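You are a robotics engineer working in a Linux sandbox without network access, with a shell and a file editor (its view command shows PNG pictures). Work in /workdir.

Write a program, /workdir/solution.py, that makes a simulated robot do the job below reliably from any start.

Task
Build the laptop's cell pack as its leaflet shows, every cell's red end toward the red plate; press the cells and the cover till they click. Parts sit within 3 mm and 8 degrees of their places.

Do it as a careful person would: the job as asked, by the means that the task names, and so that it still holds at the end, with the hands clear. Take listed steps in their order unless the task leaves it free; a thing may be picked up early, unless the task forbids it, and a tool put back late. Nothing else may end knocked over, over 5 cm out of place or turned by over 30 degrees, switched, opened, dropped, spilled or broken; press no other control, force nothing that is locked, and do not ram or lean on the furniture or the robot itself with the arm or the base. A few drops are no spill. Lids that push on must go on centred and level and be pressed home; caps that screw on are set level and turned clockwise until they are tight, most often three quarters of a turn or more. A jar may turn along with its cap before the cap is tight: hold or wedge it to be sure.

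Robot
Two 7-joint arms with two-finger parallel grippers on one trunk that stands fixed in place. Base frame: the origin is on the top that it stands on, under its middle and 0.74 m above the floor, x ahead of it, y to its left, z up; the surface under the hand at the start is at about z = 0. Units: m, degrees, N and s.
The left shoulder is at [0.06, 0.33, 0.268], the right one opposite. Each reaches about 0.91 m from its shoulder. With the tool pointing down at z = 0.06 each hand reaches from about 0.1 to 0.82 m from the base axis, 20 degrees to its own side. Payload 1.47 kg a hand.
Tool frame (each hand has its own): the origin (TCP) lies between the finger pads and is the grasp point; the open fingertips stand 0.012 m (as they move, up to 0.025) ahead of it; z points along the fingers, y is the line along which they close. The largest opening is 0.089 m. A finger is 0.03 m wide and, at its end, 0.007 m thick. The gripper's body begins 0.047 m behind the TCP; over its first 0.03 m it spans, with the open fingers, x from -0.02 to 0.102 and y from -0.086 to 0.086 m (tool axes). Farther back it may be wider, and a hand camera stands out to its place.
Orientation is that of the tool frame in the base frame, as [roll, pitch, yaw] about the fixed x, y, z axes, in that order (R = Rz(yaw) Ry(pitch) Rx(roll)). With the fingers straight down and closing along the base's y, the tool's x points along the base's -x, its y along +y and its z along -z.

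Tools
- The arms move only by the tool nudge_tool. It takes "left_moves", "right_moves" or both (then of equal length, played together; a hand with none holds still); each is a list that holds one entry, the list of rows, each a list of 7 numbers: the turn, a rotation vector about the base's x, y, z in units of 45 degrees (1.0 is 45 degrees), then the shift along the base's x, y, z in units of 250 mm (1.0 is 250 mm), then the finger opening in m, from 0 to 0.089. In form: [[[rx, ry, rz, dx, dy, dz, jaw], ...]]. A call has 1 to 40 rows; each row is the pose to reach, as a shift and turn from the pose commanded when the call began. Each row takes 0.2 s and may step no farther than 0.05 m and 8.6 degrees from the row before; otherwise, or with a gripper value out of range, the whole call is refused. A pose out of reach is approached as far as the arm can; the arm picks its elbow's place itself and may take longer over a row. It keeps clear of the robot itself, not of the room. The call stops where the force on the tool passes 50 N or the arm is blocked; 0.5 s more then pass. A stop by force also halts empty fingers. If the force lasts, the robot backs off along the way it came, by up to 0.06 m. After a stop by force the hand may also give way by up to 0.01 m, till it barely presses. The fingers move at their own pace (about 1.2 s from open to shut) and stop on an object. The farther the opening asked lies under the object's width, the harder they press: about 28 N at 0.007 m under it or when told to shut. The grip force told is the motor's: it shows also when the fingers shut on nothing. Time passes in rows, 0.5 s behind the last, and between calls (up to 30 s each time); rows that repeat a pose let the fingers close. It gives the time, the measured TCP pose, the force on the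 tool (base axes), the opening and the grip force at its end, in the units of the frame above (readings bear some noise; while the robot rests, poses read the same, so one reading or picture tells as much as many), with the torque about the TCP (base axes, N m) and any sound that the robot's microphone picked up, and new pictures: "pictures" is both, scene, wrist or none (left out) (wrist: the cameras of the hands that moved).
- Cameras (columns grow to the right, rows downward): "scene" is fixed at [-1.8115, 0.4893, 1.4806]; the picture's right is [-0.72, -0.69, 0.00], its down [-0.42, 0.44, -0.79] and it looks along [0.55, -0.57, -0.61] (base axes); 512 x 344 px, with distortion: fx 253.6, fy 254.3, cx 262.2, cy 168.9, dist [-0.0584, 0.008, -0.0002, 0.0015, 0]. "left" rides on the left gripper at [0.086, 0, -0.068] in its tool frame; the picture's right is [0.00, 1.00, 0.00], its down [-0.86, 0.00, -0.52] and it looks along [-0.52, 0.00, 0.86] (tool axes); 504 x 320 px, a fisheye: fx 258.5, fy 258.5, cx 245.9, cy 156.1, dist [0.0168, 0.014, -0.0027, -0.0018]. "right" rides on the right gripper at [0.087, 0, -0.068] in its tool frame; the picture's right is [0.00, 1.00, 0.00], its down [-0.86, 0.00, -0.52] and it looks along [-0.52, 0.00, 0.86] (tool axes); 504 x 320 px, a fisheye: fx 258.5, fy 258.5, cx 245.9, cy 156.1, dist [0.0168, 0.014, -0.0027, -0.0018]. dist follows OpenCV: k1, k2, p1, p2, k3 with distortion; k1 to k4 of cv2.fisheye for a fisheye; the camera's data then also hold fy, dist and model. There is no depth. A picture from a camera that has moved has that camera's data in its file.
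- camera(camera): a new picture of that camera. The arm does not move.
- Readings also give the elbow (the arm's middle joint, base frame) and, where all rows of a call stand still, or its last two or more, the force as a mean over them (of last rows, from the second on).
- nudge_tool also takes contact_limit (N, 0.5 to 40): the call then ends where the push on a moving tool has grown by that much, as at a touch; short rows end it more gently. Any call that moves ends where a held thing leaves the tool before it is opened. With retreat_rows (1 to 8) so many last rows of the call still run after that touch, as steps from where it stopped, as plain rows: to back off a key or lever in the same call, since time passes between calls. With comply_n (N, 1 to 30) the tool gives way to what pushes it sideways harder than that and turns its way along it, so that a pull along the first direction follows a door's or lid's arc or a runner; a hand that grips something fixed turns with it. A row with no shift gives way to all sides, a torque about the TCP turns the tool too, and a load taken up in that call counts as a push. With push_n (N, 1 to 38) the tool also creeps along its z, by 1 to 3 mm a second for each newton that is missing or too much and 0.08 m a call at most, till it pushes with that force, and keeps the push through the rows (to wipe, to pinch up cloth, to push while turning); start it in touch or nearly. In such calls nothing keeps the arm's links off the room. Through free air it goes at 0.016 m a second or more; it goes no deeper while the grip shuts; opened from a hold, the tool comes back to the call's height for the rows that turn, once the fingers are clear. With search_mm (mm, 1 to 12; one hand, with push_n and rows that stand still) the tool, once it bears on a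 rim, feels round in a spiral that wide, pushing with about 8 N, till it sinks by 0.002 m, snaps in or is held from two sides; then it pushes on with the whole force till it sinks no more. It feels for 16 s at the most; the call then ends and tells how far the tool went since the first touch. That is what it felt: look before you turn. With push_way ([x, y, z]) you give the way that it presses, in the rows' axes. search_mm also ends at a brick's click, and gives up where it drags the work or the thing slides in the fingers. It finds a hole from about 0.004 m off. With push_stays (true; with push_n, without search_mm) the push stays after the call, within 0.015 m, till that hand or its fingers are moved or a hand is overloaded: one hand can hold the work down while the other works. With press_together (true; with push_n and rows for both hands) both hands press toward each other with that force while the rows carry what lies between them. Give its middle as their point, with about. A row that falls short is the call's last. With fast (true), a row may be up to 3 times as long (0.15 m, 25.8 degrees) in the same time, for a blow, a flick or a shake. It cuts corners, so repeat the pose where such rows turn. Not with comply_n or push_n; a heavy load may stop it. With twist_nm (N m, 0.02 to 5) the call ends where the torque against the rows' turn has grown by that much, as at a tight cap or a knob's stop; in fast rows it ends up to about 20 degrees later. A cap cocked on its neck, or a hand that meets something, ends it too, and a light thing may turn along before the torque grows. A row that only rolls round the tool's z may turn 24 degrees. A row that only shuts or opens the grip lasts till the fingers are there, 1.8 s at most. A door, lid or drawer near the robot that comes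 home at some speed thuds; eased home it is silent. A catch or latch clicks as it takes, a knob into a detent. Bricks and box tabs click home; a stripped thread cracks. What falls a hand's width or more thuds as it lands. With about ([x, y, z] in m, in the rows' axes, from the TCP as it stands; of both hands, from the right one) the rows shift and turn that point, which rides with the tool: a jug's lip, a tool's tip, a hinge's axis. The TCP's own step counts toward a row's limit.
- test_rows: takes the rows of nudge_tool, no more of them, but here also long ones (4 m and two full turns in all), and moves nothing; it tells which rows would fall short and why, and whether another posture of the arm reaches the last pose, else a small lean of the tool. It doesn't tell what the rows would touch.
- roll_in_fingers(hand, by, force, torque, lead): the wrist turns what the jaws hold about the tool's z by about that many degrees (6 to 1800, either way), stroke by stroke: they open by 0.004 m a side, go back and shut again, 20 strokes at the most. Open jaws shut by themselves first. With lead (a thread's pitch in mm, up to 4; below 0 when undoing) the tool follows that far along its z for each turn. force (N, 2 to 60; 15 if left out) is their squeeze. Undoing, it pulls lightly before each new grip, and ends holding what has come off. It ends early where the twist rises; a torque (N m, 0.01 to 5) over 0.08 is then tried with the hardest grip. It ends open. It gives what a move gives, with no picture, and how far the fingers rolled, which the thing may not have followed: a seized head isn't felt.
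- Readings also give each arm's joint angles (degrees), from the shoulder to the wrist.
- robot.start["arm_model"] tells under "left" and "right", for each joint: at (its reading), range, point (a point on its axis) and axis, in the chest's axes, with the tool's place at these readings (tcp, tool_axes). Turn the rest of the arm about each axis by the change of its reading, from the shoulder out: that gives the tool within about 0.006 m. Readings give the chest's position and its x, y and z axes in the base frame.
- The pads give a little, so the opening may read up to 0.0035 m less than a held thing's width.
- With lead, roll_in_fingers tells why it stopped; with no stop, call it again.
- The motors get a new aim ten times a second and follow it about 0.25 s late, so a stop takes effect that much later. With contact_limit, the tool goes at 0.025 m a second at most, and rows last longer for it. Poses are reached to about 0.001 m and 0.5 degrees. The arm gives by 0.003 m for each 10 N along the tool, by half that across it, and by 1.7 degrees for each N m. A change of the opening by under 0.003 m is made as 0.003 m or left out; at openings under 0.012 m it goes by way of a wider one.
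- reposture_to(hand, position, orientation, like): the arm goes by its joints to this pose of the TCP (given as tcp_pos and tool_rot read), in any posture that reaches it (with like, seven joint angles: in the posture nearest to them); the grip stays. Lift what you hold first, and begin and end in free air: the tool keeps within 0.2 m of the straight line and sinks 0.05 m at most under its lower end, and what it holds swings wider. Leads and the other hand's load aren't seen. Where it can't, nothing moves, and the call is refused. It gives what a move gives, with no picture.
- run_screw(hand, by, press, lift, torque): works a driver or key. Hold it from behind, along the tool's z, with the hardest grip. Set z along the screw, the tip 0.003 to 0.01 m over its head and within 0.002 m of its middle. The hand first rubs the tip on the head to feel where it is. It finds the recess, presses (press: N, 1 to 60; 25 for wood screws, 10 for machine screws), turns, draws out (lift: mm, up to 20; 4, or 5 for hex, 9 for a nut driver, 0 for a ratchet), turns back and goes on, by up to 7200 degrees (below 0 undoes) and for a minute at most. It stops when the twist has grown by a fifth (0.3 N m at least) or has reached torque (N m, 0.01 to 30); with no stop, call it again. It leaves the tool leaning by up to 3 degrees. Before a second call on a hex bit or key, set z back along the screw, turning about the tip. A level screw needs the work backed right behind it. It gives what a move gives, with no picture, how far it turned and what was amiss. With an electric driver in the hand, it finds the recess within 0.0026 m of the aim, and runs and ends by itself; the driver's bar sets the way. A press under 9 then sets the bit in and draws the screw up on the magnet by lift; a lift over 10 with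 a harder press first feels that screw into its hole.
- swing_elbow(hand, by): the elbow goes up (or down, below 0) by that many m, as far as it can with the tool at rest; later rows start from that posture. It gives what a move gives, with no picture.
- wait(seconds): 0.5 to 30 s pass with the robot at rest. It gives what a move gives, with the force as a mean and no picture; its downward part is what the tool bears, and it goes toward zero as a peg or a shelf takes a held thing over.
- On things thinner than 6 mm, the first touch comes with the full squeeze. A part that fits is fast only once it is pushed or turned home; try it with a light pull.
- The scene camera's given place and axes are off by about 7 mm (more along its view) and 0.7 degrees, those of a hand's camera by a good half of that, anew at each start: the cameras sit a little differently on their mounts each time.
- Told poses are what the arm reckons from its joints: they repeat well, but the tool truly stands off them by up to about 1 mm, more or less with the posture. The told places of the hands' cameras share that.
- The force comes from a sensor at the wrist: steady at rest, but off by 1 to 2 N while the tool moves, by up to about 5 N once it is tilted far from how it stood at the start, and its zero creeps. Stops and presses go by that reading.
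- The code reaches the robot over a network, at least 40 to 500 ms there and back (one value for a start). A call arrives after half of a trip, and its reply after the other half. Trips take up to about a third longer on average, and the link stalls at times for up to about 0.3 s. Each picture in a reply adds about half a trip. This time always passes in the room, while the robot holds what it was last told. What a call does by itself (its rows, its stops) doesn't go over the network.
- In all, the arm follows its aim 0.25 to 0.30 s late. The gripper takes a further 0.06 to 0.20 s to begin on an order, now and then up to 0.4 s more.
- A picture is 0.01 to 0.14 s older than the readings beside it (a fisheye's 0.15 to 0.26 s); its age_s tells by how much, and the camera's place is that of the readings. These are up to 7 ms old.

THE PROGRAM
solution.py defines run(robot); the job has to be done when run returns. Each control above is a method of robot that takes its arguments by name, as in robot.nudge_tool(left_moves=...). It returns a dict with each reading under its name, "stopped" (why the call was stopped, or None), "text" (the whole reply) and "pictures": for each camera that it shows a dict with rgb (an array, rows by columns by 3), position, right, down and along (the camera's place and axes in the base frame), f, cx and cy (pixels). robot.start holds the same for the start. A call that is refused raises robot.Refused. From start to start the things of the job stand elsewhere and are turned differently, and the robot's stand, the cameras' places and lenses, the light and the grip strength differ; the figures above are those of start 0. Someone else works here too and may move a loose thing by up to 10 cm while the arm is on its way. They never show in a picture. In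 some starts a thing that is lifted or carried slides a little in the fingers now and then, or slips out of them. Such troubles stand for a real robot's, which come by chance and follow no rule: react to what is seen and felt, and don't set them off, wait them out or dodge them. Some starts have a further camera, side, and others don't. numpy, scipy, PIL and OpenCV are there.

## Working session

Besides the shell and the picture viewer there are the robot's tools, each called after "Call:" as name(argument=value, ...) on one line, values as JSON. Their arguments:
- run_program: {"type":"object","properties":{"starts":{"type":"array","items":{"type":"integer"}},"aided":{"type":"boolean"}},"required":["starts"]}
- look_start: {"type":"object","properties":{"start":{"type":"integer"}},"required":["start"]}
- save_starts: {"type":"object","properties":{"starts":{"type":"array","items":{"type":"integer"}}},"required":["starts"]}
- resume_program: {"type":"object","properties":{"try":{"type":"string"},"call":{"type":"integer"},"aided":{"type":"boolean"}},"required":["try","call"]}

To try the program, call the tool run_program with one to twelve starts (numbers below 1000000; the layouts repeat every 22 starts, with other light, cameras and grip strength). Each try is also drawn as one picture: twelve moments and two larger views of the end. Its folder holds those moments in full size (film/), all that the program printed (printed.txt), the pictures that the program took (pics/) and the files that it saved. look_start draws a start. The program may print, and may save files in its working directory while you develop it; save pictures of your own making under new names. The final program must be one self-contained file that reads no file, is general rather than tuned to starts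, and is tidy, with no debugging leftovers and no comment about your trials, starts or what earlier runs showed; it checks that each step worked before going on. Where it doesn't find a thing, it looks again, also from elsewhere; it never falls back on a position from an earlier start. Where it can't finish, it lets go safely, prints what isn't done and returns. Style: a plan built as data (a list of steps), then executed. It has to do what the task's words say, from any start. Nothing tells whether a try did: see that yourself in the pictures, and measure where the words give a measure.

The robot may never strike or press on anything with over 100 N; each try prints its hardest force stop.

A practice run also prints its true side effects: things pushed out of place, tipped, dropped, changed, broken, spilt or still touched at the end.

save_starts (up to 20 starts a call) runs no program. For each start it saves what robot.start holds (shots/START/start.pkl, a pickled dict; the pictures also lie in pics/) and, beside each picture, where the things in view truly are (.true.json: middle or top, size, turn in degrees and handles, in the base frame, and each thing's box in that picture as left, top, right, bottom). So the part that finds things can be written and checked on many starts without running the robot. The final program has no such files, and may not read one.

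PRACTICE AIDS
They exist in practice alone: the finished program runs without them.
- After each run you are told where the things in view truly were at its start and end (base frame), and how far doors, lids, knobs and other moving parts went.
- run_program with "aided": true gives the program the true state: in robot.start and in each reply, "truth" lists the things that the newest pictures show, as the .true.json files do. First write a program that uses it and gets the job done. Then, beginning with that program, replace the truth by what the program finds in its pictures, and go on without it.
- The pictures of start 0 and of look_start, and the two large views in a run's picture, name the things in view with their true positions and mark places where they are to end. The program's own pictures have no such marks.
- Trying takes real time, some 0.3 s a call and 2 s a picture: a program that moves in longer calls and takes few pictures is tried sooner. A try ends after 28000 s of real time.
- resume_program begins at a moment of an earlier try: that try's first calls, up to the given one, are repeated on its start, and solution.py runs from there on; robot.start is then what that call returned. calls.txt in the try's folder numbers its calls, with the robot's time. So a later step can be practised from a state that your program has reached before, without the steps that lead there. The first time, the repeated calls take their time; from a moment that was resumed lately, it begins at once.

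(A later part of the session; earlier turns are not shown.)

View /workdir/tmp/m.png

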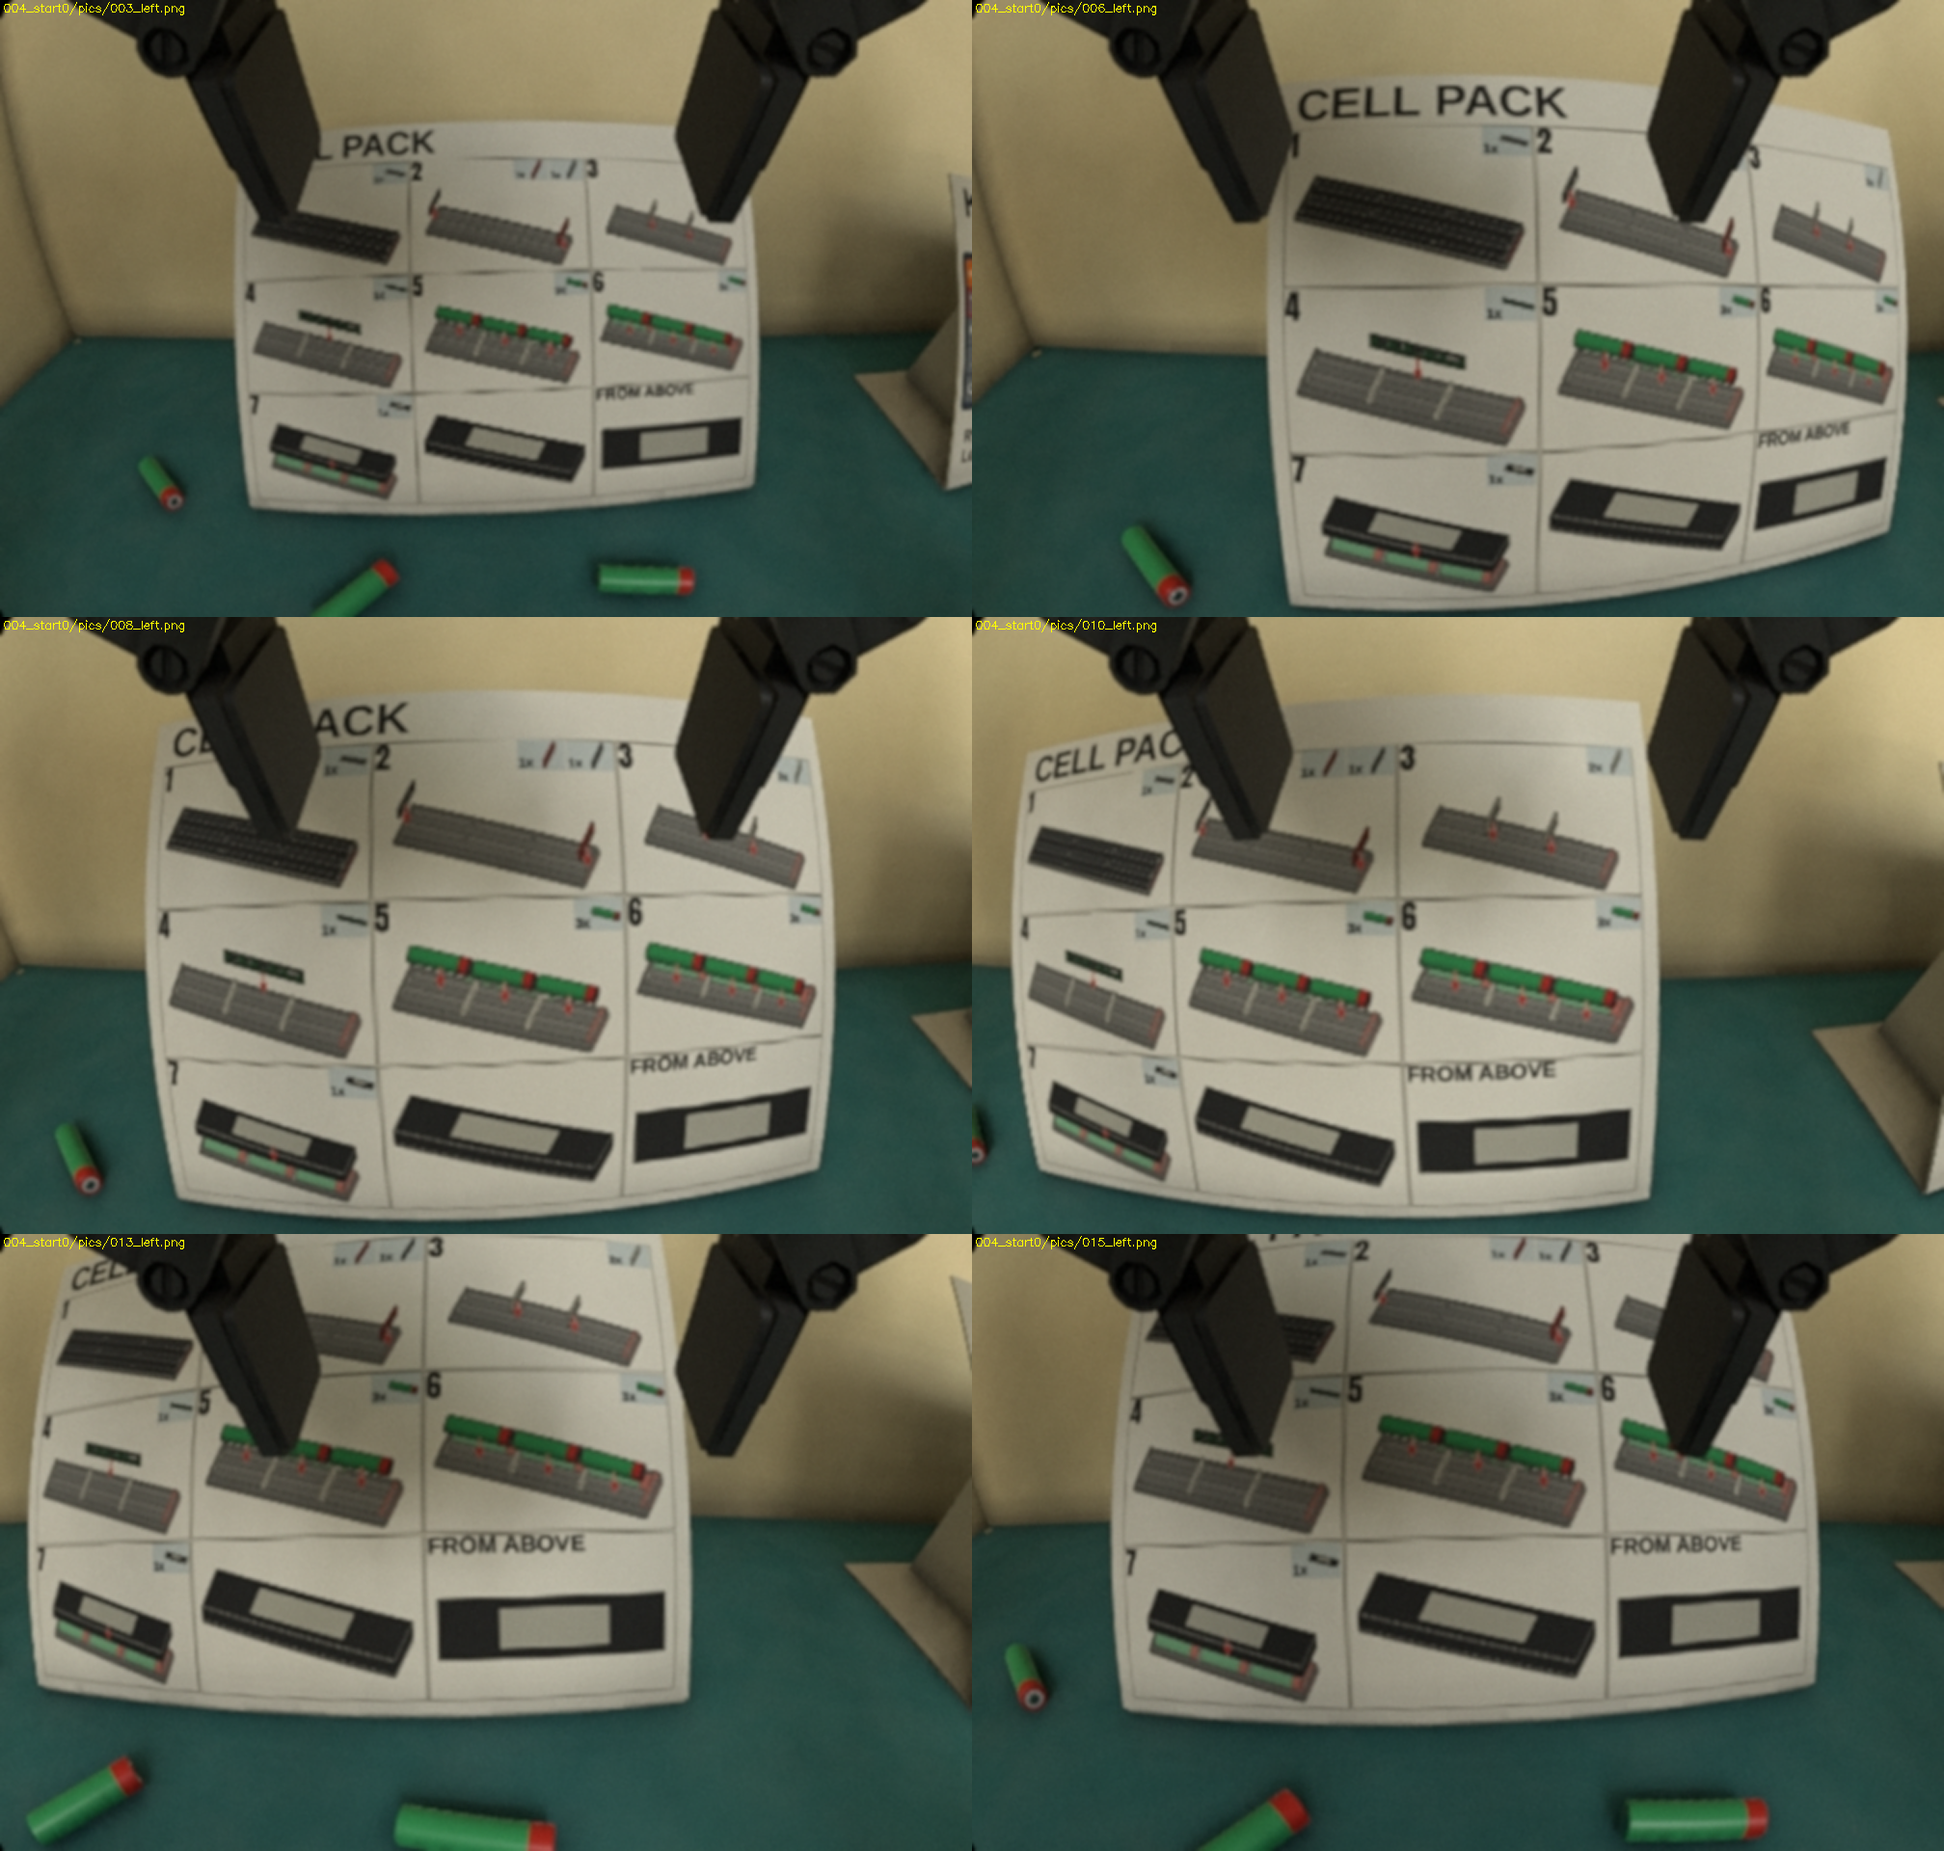

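```bash
cd /workdir; cat > tools/mont.py <<'E'
import sys,cv2,numpy as np
def mont(files,cols,scale,out,rot=False,gam=1):
    ims=[]
    for f in files:
        im=cv2.imread(f)
        if rot: im=cv2.rotate(im,cv2.ROTATE_180)
        im=(255*(im/255.)**gam).astype(np.uint8)
        im=cv2.resize(im,None,fx=scale,fy=scale,interpolation=cv2.INTER_CUBIC if scale>=1 else cv2.INTER_AREA)
        cv2.putText(im,f[-32:],(3,12),cv2.FONT_HERSHEY_SIMPLEX,.4,(0,255,255),1)
        ims.append(im)
    h=max(i.shape[0] for i in ims);w=max(i.shape[1] for i in ims)
    rows=(len(ims)+cols-1)//cols
    M=np.zeros((rows*h,cols*w,3),np.uint8)
    for k,i in enumerate(ims): M[k//cols*h:k//cols*h+i.shape[0],k%cols*w:k%cols*w+i.shape[1]]=i
    cv2.imwrite(out,M)
if __name__=='__main__':
    a=sys.argv[1:]
    rot='-r' in a
    if rot:a.remove('-r')
    g='-g' in a
    if g:a.remove('-g')
    mont(a[3:],int(a[1]),float(a[2]),a[0],rot,0.55 if g else 1)
E
P=runs/004_start0/pics; python3 tools/mont.py -r -g tmp/m.png 2 1.9 $P/0{22,24,27,31,43,46}_left.png;  python3 tools/mont.py -r -g tmp/m2.png 2 1.9 $P/0{34,36,40}_left.png $P/053_right.png
```

```text
(no output)
```

View /workdir/tmp/m.png

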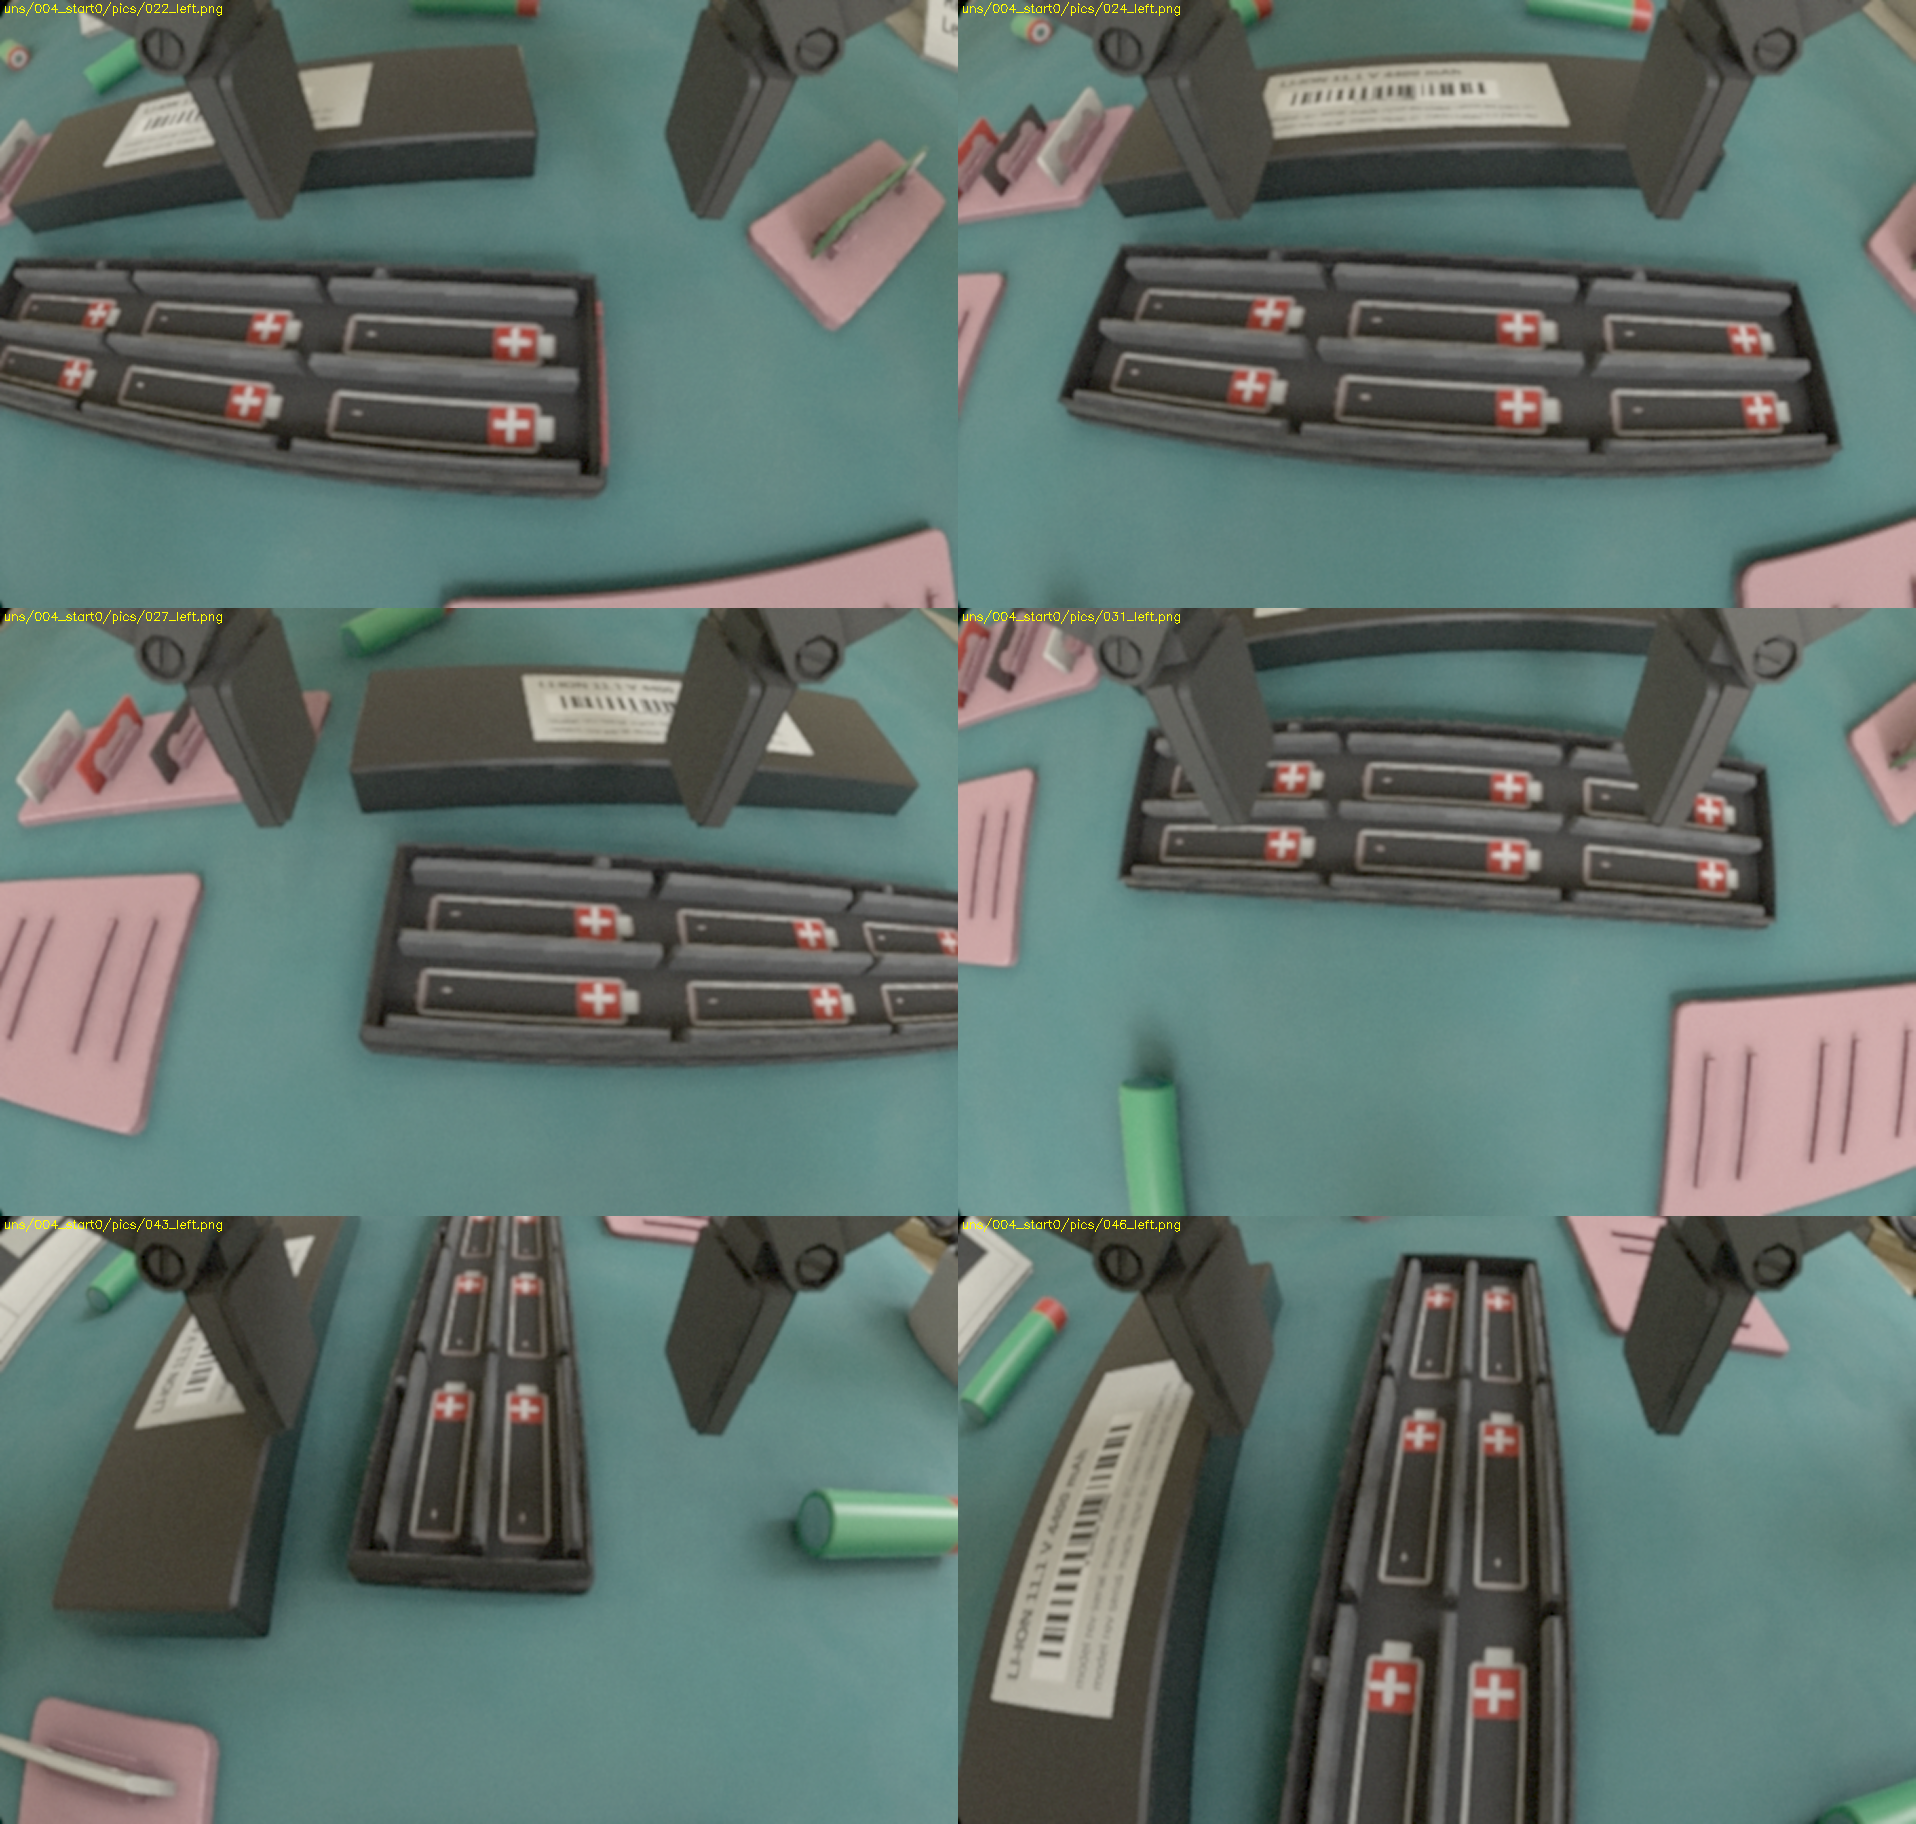

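View /workdir/tmp/m2.png

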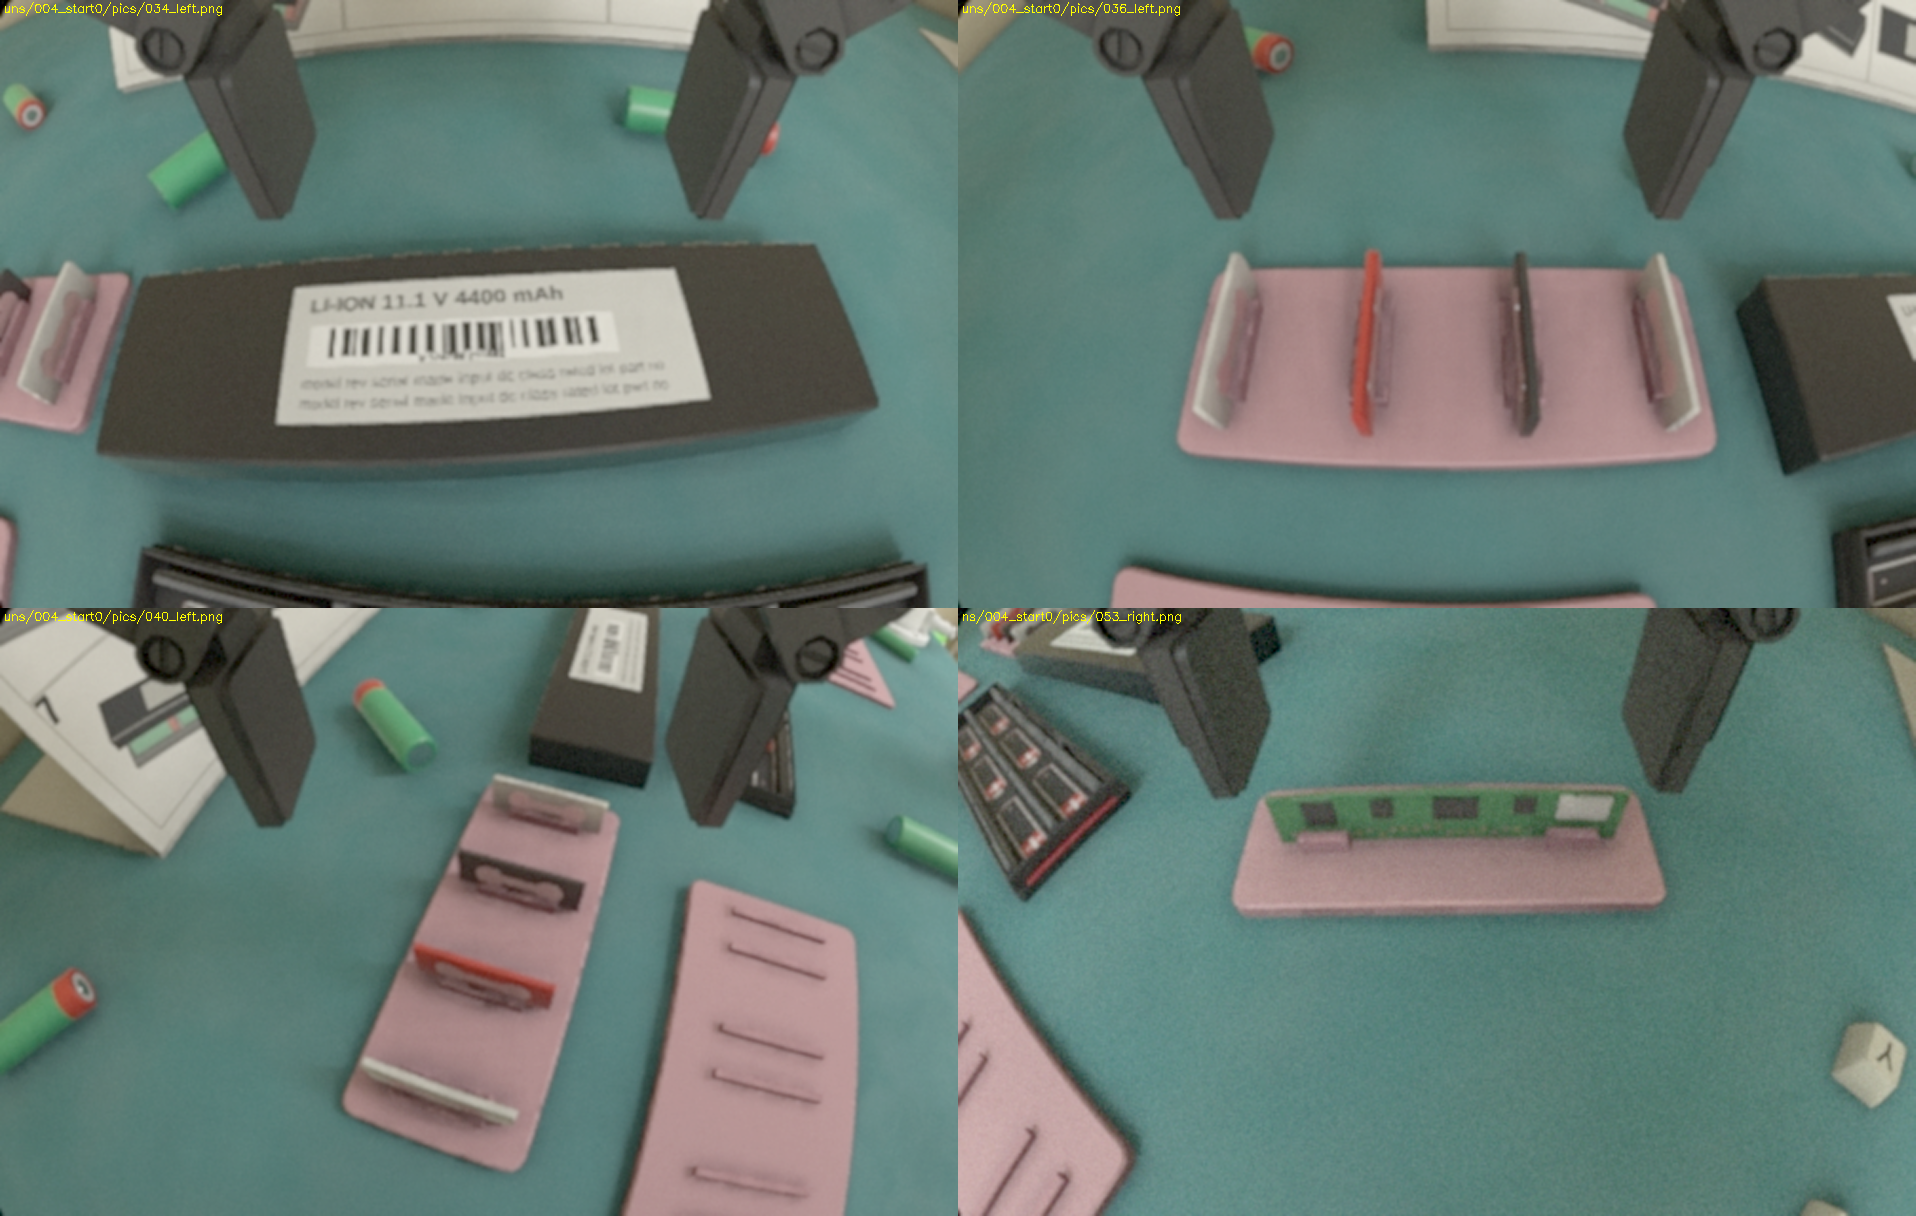

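```bash
cd /workdir; cat > tools/k0.py <<'E'
import pickle,numpy as np,cv2
from scipy.spatial.transform import Rotation as Rot
np.set_printoptions(precision=4,suppress=True,linewidth=160)
for s in (0,4):
  st=pickle.load(open(f'shots/{s}/start.pkl','rb'))
  for h in ('left','right'):
    m=st['arm_model'][h]; P=np.array(m['point']+[m['tcp']]); A=np.array(m['axis']); T=np.array(m['tool_axes']).T
    for j in range(7):
        R=Rot.from_rotvec(-A[j]*np.radians(m['at'][j])).as_matrix()
        P[j+1:]=(P[j+1:]-P[j])@R.T+P[j]; A[j+1:]=A[j+1:]@R.T; T=R@T
    print(s,h,m['at']); print(np.c_[P[:7],A]); print(P[7]); print(T)
for s in range(24):
  st=pickle.load(open(f'shots/{s}/start.pkl','rb'))
  for h in ('left','right'):
    p=st['pictures'][h]; R=Rot.from_euler('xyz',st[h+'_tool_rot'],degrees=True).as_matrix()
    g=cv2.cvtColor(p['rgb'],cv2.COLOR_RGB2GRAY).astype(np.float32)
    b=cv2.GaussianBlur(g,(0,0),.7); b2=cv2.GaussianBlur(g,(0,0),2)
    gm=lambda b:np.hypot(cv2.Sobel(b,-1,1,0),cv2.Sobel(b,-1,0,1))
    sh=np.percentile(gm(b),99.5)/np.percentile(gm(b2),99.5)
    print(s,h[0],R.T@(p['position']-st[h+'_tcp_pos']),R.T@p['along'],p['rgb'].shape[:2],p['f'],p['fy'],p['cx'],p['cy'],p['dist'],p['model'][0],'sh %.2f nz %.1f'%(sh,np.median(abs(g-b2))))
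E
python3 tools/k0.py
```

```text
0 left [62.72, -36.69, -25.43, 126.71, -14.92, 87.28, -137.54]
[[ 0.06    0.33    0.      0.      0.     -1.    ]
 [ 0.06    0.33    0.     -0.0001  1.      0.    ]
 [ 0.06    0.3301  0.293   0.      0.     -1.    ]
 [ 0.1125  0.33    0.293  -0.      1.      0.    ]
 [ 0.035   0.33    0.6355 -0.0001  0.     -1.    ]
 [ 0.035   0.33    0.6355 -0.      1.      0.    ]
 [-0.041   0.33    0.7326 -0.0001  0.     -1.    ]]
[-0.0409  0.33    0.8824]
[[-1.     -0.      0.0001]
 [ 0.     -1.     -0.    ]
 [ 0.0001 -0.      1.    ]]
0 right [37.05, -6.5, -7.81, 117.48, -0.95, 68.95, -150.38]
[[ 0.06   -0.33    0.      0.      0.      1.    ]
 [ 0.06   -0.33    0.      0.      1.      0.    ]
 [ 0.06   -0.33    0.2931 -0.      0.      1.    ]
 [ 0.1125 -0.33    0.293  -0.      1.0001  0.    ]
 [ 0.035  -0.3301  0.6354 -0.0001 -0.      1.    ]
 [ 0.035  -0.3301  0.6354  0.      1.      0.    ]
 [-0.041  -0.33    0.7325 -0.     -0.      1.    ]]
[-0.0409 -0.33    0.8823]
[[-1. -0. -0.]
 [ 0. -1. -0.]
 [-0. -0.  1.]]
4 left [-86.79, -15.08, -1.82, 122.26, -0.5, 72.86, 91.61]
[[ 0.06    0.33    0.      0.      0.     -1.    ]
 [ 0.06    0.33    0.      0.0001  1.      0.    ]
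 [ 0.06    0.33    0.293   0.     -0.     -1.    ]
 [ 0.1125  0.33    0.293   0.0001  1.     -0.    ]
 [ 0.0351  0.3301  0.6355  0.     -0.0001 -1.    ]
 [ 0.0351  0.3301  0.6355  0.0002  1.     -0.0001]
 [-0.0409  0.33    0.7324 -0.0001 -0.0002 -1.    ]]
[-0.0409  0.33    0.8822]
[[-1.     -0.0002  0.0001]
 [ 0.0002 -1.      0.0002]
 [ 0.0001  0.0002  1.    ]]
4 right [37.03, 14.25, 6.53, 96.85, -1.74, 69.01, -136.03]
[[ 0.06   -0.33    0.      0.      0.      1.    ]
 [ 0.06   -0.33    0.      0.      1.      0.    ]
 [ 0.06   -0.33    0.293  -0.     -0.      1.    ]
 [ 0.1124 -0.33    0.293   0.      1.      0.    ]
 [ 0.0349 -0.33    0.6355 -0.0001 -0.0001  1.    ]
 [ 0.0349 -0.33    0.6355  0.0001  1.      0.0001]
 [-0.0412 -0.33    0.7325 -0.0001 -0.0001  1.    ]]
[-0.0411 -0.3299  0.8823]
[[-1.     -0.     -0.0001]
 [ 0.     -1.     -0.0001]
 [-0.0001 -0.0001  1.    ]]
0 l [ 0.0876  0.0004 -0.0689] [-0.517   0.0002  0.8561] (320, 504) 258.5 258.5 245.9 156.1 [ 0.0168  0.014  -0.0027 -0.0018] f sh 1.69 nz 1.0
0 r [ 0.0865  0.0003 -0.0683] [-0.5178 -0.0003  0.8555] (320, 504) 258.5 258.5 245.9 156.1 [ 0.0168  0.014  -0.0027 -0.0018] f sh 1.72 nz 2.2
1 l [ 0.0871  0.0012 -0.0687] [-0.5179  0.0007  0.8555] (320, 504) 258.5 258.5 245.9 156.1 [ 0.0168  0.014  -0.0027 -0.0018] f sh 1.77 nz 2.1
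1 r [ 0.0862 -0.0004 -0.0684] [-0.518   0.0002  0.8554] (320, 504) 258.5 258.5 245.9 156.1 [ 0.0168  0.014  -0.0027 -0.0018] f sh 1.99 nz 2.0
2 l [ 0.0852  0.0002 -0.0685] [-0.5177 -0.0003  0.8555] (320, 504) 258.5 258.5 245.9 156.1 [ 0.0168  0.014  -0.0027 -0.0018] f sh 1.87 nz 1.9
2 r [ 0.0867 -0.0006 -0.0685] [-0.5174  0.0001  0.8557] (320, 504) 258.5 258.5 245.9 156.1 [ 0.0168  0.014  -0.0027 -0.0018] f sh 1.88 nz 2.3
3 l [ 0.0855  0.001  -0.0685] [-0.5174 -0.0004  0.8557] (320, 504) 258.5 258.5 245.9 156.1 [ 0.0168  0.014  -0.0027 -0.0018] f sh 1.87 nz 0.8
3 r [ 0.0866 -0.0002 -0.0686] [-0.5169  0.0002  0.8561] (320, 504) 258.5 258.5 245.9 156.1 [ 0.0168  0.014  -0.0027 -0.0018] f sh 2.17 nz 2.3
4 l [ 0.0877  0.0012 -0.0684] [-0.5157 -0.0011  0.8569] (320, 504) 258.5 258.5 245.9 156.1 [ 0.0168  0.014  -0.0027 -0.0018] f sh 1.84 nz 1.3
4 r [ 0.0863 -0.     -0.0685] [-0.516  -0.0007  0.8566] (320, 504) 258.5 258.5 245.9 156.1 [ 0.0168  0.014  -0.0027 -0.0018] f sh 1.85 nz 2.1
5 l [ 0.088   0.0007 -0.0687] [-0.5164  0.0005  0.8563] (320, 504) 258.5 258.5 245.9 156.1 [ 0.0168  0.014  -0.0027 -0.0018] f sh 1.85 nz 1.1
5 r [ 0.0863  0.     -0.0685] [-0.5159  0.0001  0.8566] (320, 504) 258.5 258.5 245.9 156.1 [ 0.0168  0.014  -0.0027 -0.0018] f sh 1.96 nz 1.7
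6 l [ 0.0872 -0.0009 -0.0686] [-0.5178  0.0002  0.8555] (320, 504) 258.5 258.5 245.9 156.1 [ 0.0168  0.014  -0.0027 -0.0018] f sh 1.67 nz 0.8
6 r [ 0.0868 -0.     -0.0683] [-0.5167 -0.0002  0.8561] (320, 504) 258.5 258.5 245.9 156.1 [ 0.0168  0.014  -0.0027 -0.0018] f sh 1.74 nz 1.2
7 l [ 0.0861  0.0011 -0.0686] [-0.5169 -0.0006  0.856 ] (320, 504) 258.5 258.5 245.9 156.1 [ 0.0168  0.014  -0.0027 -0.0018] f sh 1.79 nz 2.0
7 r [ 0.0864 -0.0002 -0.0685] [-0.5164  0.0003  0.8564] (320, 504) 258.5 258.5 245.9 156.1 [ 0.0168  0.014  -0.0027 -0.0018] f sh 2.03 nz 2.1
8 l [ 0.0876  0.0013 -0.0687] [-0.5162 -0.0006  0.8564] (320, 504) 258.5 258.5 245.9 156.1 [ 0.0168  0.014  -0.0027 -0.0018] f sh 1.98 nz 1.9
8 r [ 0.0861  0.0002 -0.0685] [-0.5166  0.0007  0.8563] (320, 504) 258.5 258.5 245.9 156.1 [ 0.0168  0.014  -0.0027 -0.0018] f sh 2.07 nz 0.8
9 l [ 0.0878  0.001  -0.0687] [-0.5176 -0.0001  0.8556] (320, 504) 258.5 258.5 245.9 156.1 [ 0.0168  0.014  -0.0027 -0.0018] f sh 1.87 nz 1.7
9 r [ 0.0863  0.0002 -0.0684] [-0.5166 -0.0017  0.8562] (320, 504) 258.5 258.5 245.9 156.1 [ 0.0168  0.014  -0.0027 -0.0018] f sh 2.10 nz 1.5
10 l [ 0.0876 -0.0011 -0.0685] [-0.5181 -0.0013  0.8553] (320, 504) 258.5 258.5 245.9 156.1 [ 0.0168  0.014  -0.0027 -0.0018] f sh 1.79 nz 1.7
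10 r [ 0.0865  0.0003 -0.068 ] [-0.5182 -0.0007  0.8552] (320, 504) 258.5 258.5 245.9 156.1 [ 0.0168  0.014  -0.0027 -0.0018] f sh 2.19 nz 1.3
11 l [ 0.0883  0.0004 -0.0689] [-0.5171 -0.0001  0.8559] (320, 504) 258.5 258.5 245.9 156.1 [ 0.0168  0.014  -0.0027 -0.0018] f sh 1.96 nz 0.8
11 r [ 0.0862  0.0005 -0.0686] [-0.5163 -0.0003  0.8564] (320, 504) 258.5 258.5 245.9 156.1 [ 0.0168  0.014  -0.0027 -0.0018] f sh 2.01 nz 2.2
12 l [ 0.0852  0.0012 -0.0689] [-0.5155 -0.0006  0.8569] (320, 504) 258.5 258.5 245.9 156.1 [ 0.0168  0.014  -0.0027 -0.0018] f sh 1.77 nz 1.3
12 r [ 0.0862 -0.0005 -0.0686] [-0.5163 -0.0013  0.8564] (320, 504) 258.5 258.5 245.9 156.1 [ 0.0168  0.014  -0.0027 -0.0018] f sh 1.93 nz 1.6
13 l [ 0.0872  0.0015 -0.0689] [-0.5168 -0.0005  0.8562] (320, 504) 258.5 258.5 245.9 156.1 [ 0.0168  0.014  -0.0027 -0.0018] f sh 1.83 nz 0.9
13 r [ 0.0861 -0.0005 -0.0686] [-0.5168 -0.0004  0.8561] (320, 504) 258.5 258.5 245.9 156.1 [ 0.0168  0.014  -0.0027 -0.0018] f sh 1.99 nz 1.5
14 l [ 0.0875  0.0013 -0.0685] [-0.516   0.0007  0.8566] (320, 504) 258.5 258.5 245.9 156.1 [ 0.0168  0.014  -0.0027 -0.0018] f sh 1.68 nz 1.9
14 r [ 0.0865  0.0001 -0.0686] [-0.5166 -0.      0.8562] (320, 504) 258.5 258.5 245.9 156.1 [ 0.0168  0.014  -0.0027 -0.0018] f sh 1.77 nz 1.2
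15 l [ 0.0861 -0.0017 -0.0689] [-0.5169 -0.0011  0.8561] (320, 504) 258.5 258.5 245.9 156.1 [ 0.0168  0.014  -0.0027 -0.0018] f sh 1.64 nz 1.3
15 r [ 0.0869  0.0001 -0.0688] [-0.5172 -0.0016  0.8559] (320, 504) 258.5 258.5 245.9 156.1 [ 0.0168  0.014  -0.0027 -0.0018] f sh 1.82 nz 1.3
16 l [ 0.0865 -0.0015 -0.0684] [-0.5165  0.001   0.8563] (320, 504) 258.5 258.5 245.9 156.1 [ 0.0168  0.014  -0.0027 -0.0018] f sh 1.89 nz 1.8
16 r [ 0.0869  0.     -0.0683] [-0.5164  0.0005  0.8564] (320, 504) 258.5 258.5 245.9 156.1 [ 0.0168  0.014  -0.0027 -0.0018] f sh 1.73 nz 1.9
17 l [ 0.0878 -0.0016 -0.0687] [-0.5167 -0.0001  0.8562] (320, 504) 258.5 258.5 245.9 156.1 [ 0.0168  0.014  -0.0027 -0.0018] f sh 2.05 nz 1.1
17 r [ 0.0867  0.0002 -0.0686] [-0.5169  0.0001  0.8561] (320, 504) 258.5 258.5 245.9 156.1 [ 0.0168  0.014  -0.0027 -0.0018] f sh 1.77 nz 1.0
18 l [ 0.0858  0.0015 -0.0689] [-0.5168  0.0005  0.8561] (320, 504) 258.5 258.5 245.9 156.1 [ 0.0168  0.014  -0.0027 -0.0018] f sh 2.08 nz 1.0
18 r [ 0.0865 -0.0007 -0.0686] [-0.5173  0.0006  0.8558] (320, 504) 258.5 258.5 245.9 156.1 [ 0.0168  0.014  -0.0027 -0.0018] f sh 1.75 nz 2.1
19 l [ 0.0879 -0.0012 -0.0689] [-0.5154  0.0017  0.857 ] (320, 504) 258.5 258.5 245.9 156.1 [ 0.0168  0.014  -0.0027 -0.0018] f sh 1.78 nz 1.0
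19 r [ 0.0863  0.0003 -0.0687] [-0.516   0.0013  0.8566] (320, 504) 258.5 258.5 245.9 156.1 [ 0.0168  0.014  -0.0027 -0.0018] f sh 2.20 nz 1.8
20 l [ 0.0859  0.0015 -0.0689] [-0.5175  0.0002  0.8557] (320, 504) 258.5 258.5 245.9 156.1 [ 0.0168  0.014  -0.0027 -0.0018] f sh 2.03 nz 1.7
20 r [ 0.0862 -0.0002 -0.0687] [-0.5179 -0.001   0.8555] (320, 504) 258.5 258.5 245.9 156.1 [ 0.0168  0.014  -0.0027 -0.0018] f sh 1.92 nz 2.0
21 l [ 0.0861 -0.0015 -0.0686] [-0.5166  0.0001  0.8563] (320, 504) 258.5 258.5 245.9 156.1 [ 0.0168  0.014  -0.0027 -0.0018] f sh 1.87 nz 1.3
21 r [ 0.0867 -0.0001 -0.0687] [-0.5173 -0.0003  0.8558] (320, 504) 258.5 258.5 245.9 156.1 [ 0.0168  0.014  -0.0027 -0.0018] f sh 1.94 nz 1.3
22 l [ 0.0874 -0.0011 -0.0686] [-0.5181  0.0013  0.8554] (320, 504) 258.5 258.5 245.9 156.1 [ 0.0168  0.014  -0.0027 -0.0018] f sh 1.95 nz 1.2
22 r [ 0.0866  0.0005 -0.0681] [-0.517  -0.0006  0.856 ] (320, 504) 258.5 258.5 245.9 156.1 [ 0.0168  0.014  -0.0027 -0.0018] f sh 1.96 nz 1.2
23 l [ 0.0881 -0.0007 -0.0689] [-0.5177 -0.0022  0.8556] (320, 504) 258.5 258.5 245.9 156.1 [ 0.0168  0.014  -0.0027 -0.0018] f sh 2.05 nz 2.1
23 r [ 0.0865  0.0004 -0.0685] [-0.5171 -0.0026  0.856 ] (320, 504) 258.5 258.5 245.9 156.1 [ 0.0168  0.014  -0.0027 -0.0018] f sh 1.98 nz 2.4
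```

```bash
cd /workdir; cat > tools/k1.py <<'E'
import pickle,numpy as np,cv2
from scipy.spatial.transform import Rotation as Rot
np.set_printoptions(precision=4,suppress=True,linewidth=160)
for s in pickle.load(open('runs/004_start0/shots.pkl','rb')):
    p=s['pic']; R=Rot.from_euler('xyz',s['rot'],degrees=True).as_matrix()
    print(s['hand'],s['tcp'],s['rot'],R.T@(p['position']-s['tcp']),R.T@p['along'],R.T@p['right'])
E
python3 tools/k1.py; python3 - <<'E'
import cv2,numpy as np
ims=[]
for s in range(12):
    a=cv2.imread(f'/workdir/shots/{s}/pics/000_left.png')[170:]
    b=cv2.imread(f'/workdir/shots/{s}/pics/000_right.png')[170:]
    ims.append(np.hstack([a,b]))
M=np.hstack([np.vstack(ims[:6]),np.vstack(ims[6:])])
cv2.imwrite('/workdir/tmp/m.png',(255*(M/255.)**.6).astype(np.uint8))
E
```

```text
left [0.4001, 0.0365, 0.301] [179.5, 29.8, 179.9] [ 0.0879  0.0007 -0.0689] [-0.5195 -0.0024  0.8545] [0.0018 1.     0.0039]
left [0.4998, 0.1391, 0.2597] [-179.4, 30.0, -179.7] [ 0.0871  0.0009 -0.0691] [-0.5175  0.001   0.8557] [0.0029 1.0001 0.0007]
left [0.4999, 0.0368, 0.2596] [179.9, 29.9, 179.7] [ 0.0871  0.0004 -0.0688] [-0.5174  0.0016  0.8557] [ 0.0025  1.     -0.0005]
left [0.5002, -0.07, 0.2603] [179.8, 30.5, -179.9] [ 0.0875  0.0005 -0.069 ] [-0.5175  0.0006  0.8557] [0.0025 1.     0.001 ]
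left [0.4698, -0.0707, 0.1901] [-179.7, 29.6, 180.0] [ 0.087   0.0004 -0.0689] [-0.518   0.0014  0.8553] [0.0028 1.     0.0001]
left [0.4695, 0.0368, 0.1894] [180.0, 30.1, 179.9] [ 0.0867  0.0001 -0.0688] [-0.517   0.0042  0.856 ] [ 0.0039  1.     -0.0026]
left [0.4708, 0.1394, 0.19] [180.0, 30.1, 180.0] [ 0.0871  0.0003 -0.0693] [-0.5169  0.0029  0.8561] [ 0.0023  1.     -0.0019]
left [0.2989, 0.011, 0.1506] [179.7, -0.2, -179.9] [ 0.0868  0.0005 -0.0684] [-0.5178 -0.0003  0.8556] [0.0025 1.     0.0018]
left [0.3007, -0.0701, 0.0494] [179.8, 0.0, -180.0] [ 0.0876  0.0009 -0.0685] [-0.5175 -0.0017  0.8557] [0.0023 1.     0.0034]
left [0.2999, 0.0114, 0.0507] [-179.7, 0.1, -179.9] [ 0.0877  0.0004 -0.0683] [-0.5179  0.0005  0.8554] [0.0011 1.     0.0002]
left [0.3005, 0.09, 0.0491] [-179.6, 0.1, 180.0] [ 0.0876  0.0002 -0.0691] [-0.5185  0.0023  0.855 ] [ 0.0036  1.     -0.0004]
left [0.2699, 0.0114, 0.1196] [179.6, -25.1, 179.9] [ 0.0879  0.0005 -0.0681] [-0.5183 -0.0003  0.8552] [0.0015 1.     0.0013]
left [0.2713, 0.0112, 0.0508] [179.9, -24.9, -179.8] [ 0.089   0.0008 -0.0665] [-0.5178 -0.0011  0.8555] [0.0011 1.     0.002 ]
left [0.3891, 0.0257, 0.0596] [-179.7, 0.0, 179.7] [ 0.088   0.0007 -0.0684] [-0.5175  0.0017  0.8557] [ 0.0029  1.     -0.0001]
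left [0.3898, 0.2307, 0.0601] [179.9, -0.2, -179.7] [ 0.0877  0.001  -0.0684] [-0.5183 -0.0007  0.8552] [0.0016 1.     0.0018]
left [0.3672, 0.2315, 0.0924] [-180.0, -0.1, 108.8] [ 0.0877 -0.0009 -0.0686] [-0.5189  0.0022  0.8548] [ 0.0026  1.     -0.001 ]
left [0.2702, 0.0807, 0.0405] [179.8, 0.2, 89.6] [ 0.0872 -0.0012 -0.0689] [-0.5181  0.003   0.8554] [ 0.0023  1.     -0.0021]
left [0.2701, -0.0011, 0.0398] [179.8, -0.1, 90.2] [ 0.0879 -0.0012 -0.0681] [-0.5195  0.0014  0.8545] [ 0.0028  1.     -0.    ]
left [0.2696, -0.0801, 0.0406] [179.9, -0.1, 90.3] [ 0.0874 -0.0009 -0.068 ] [-0.5195  0.0027  0.8544] [ 0.0013  1.     -0.0024]
right [0.3267, -0.2151, 0.0499] [179.9, -0.2, -148.1] [ 0.0864 -0.0005 -0.0681] [-0.5177  0.0011  0.8556] [0.0029 1.0001 0.0005]
```

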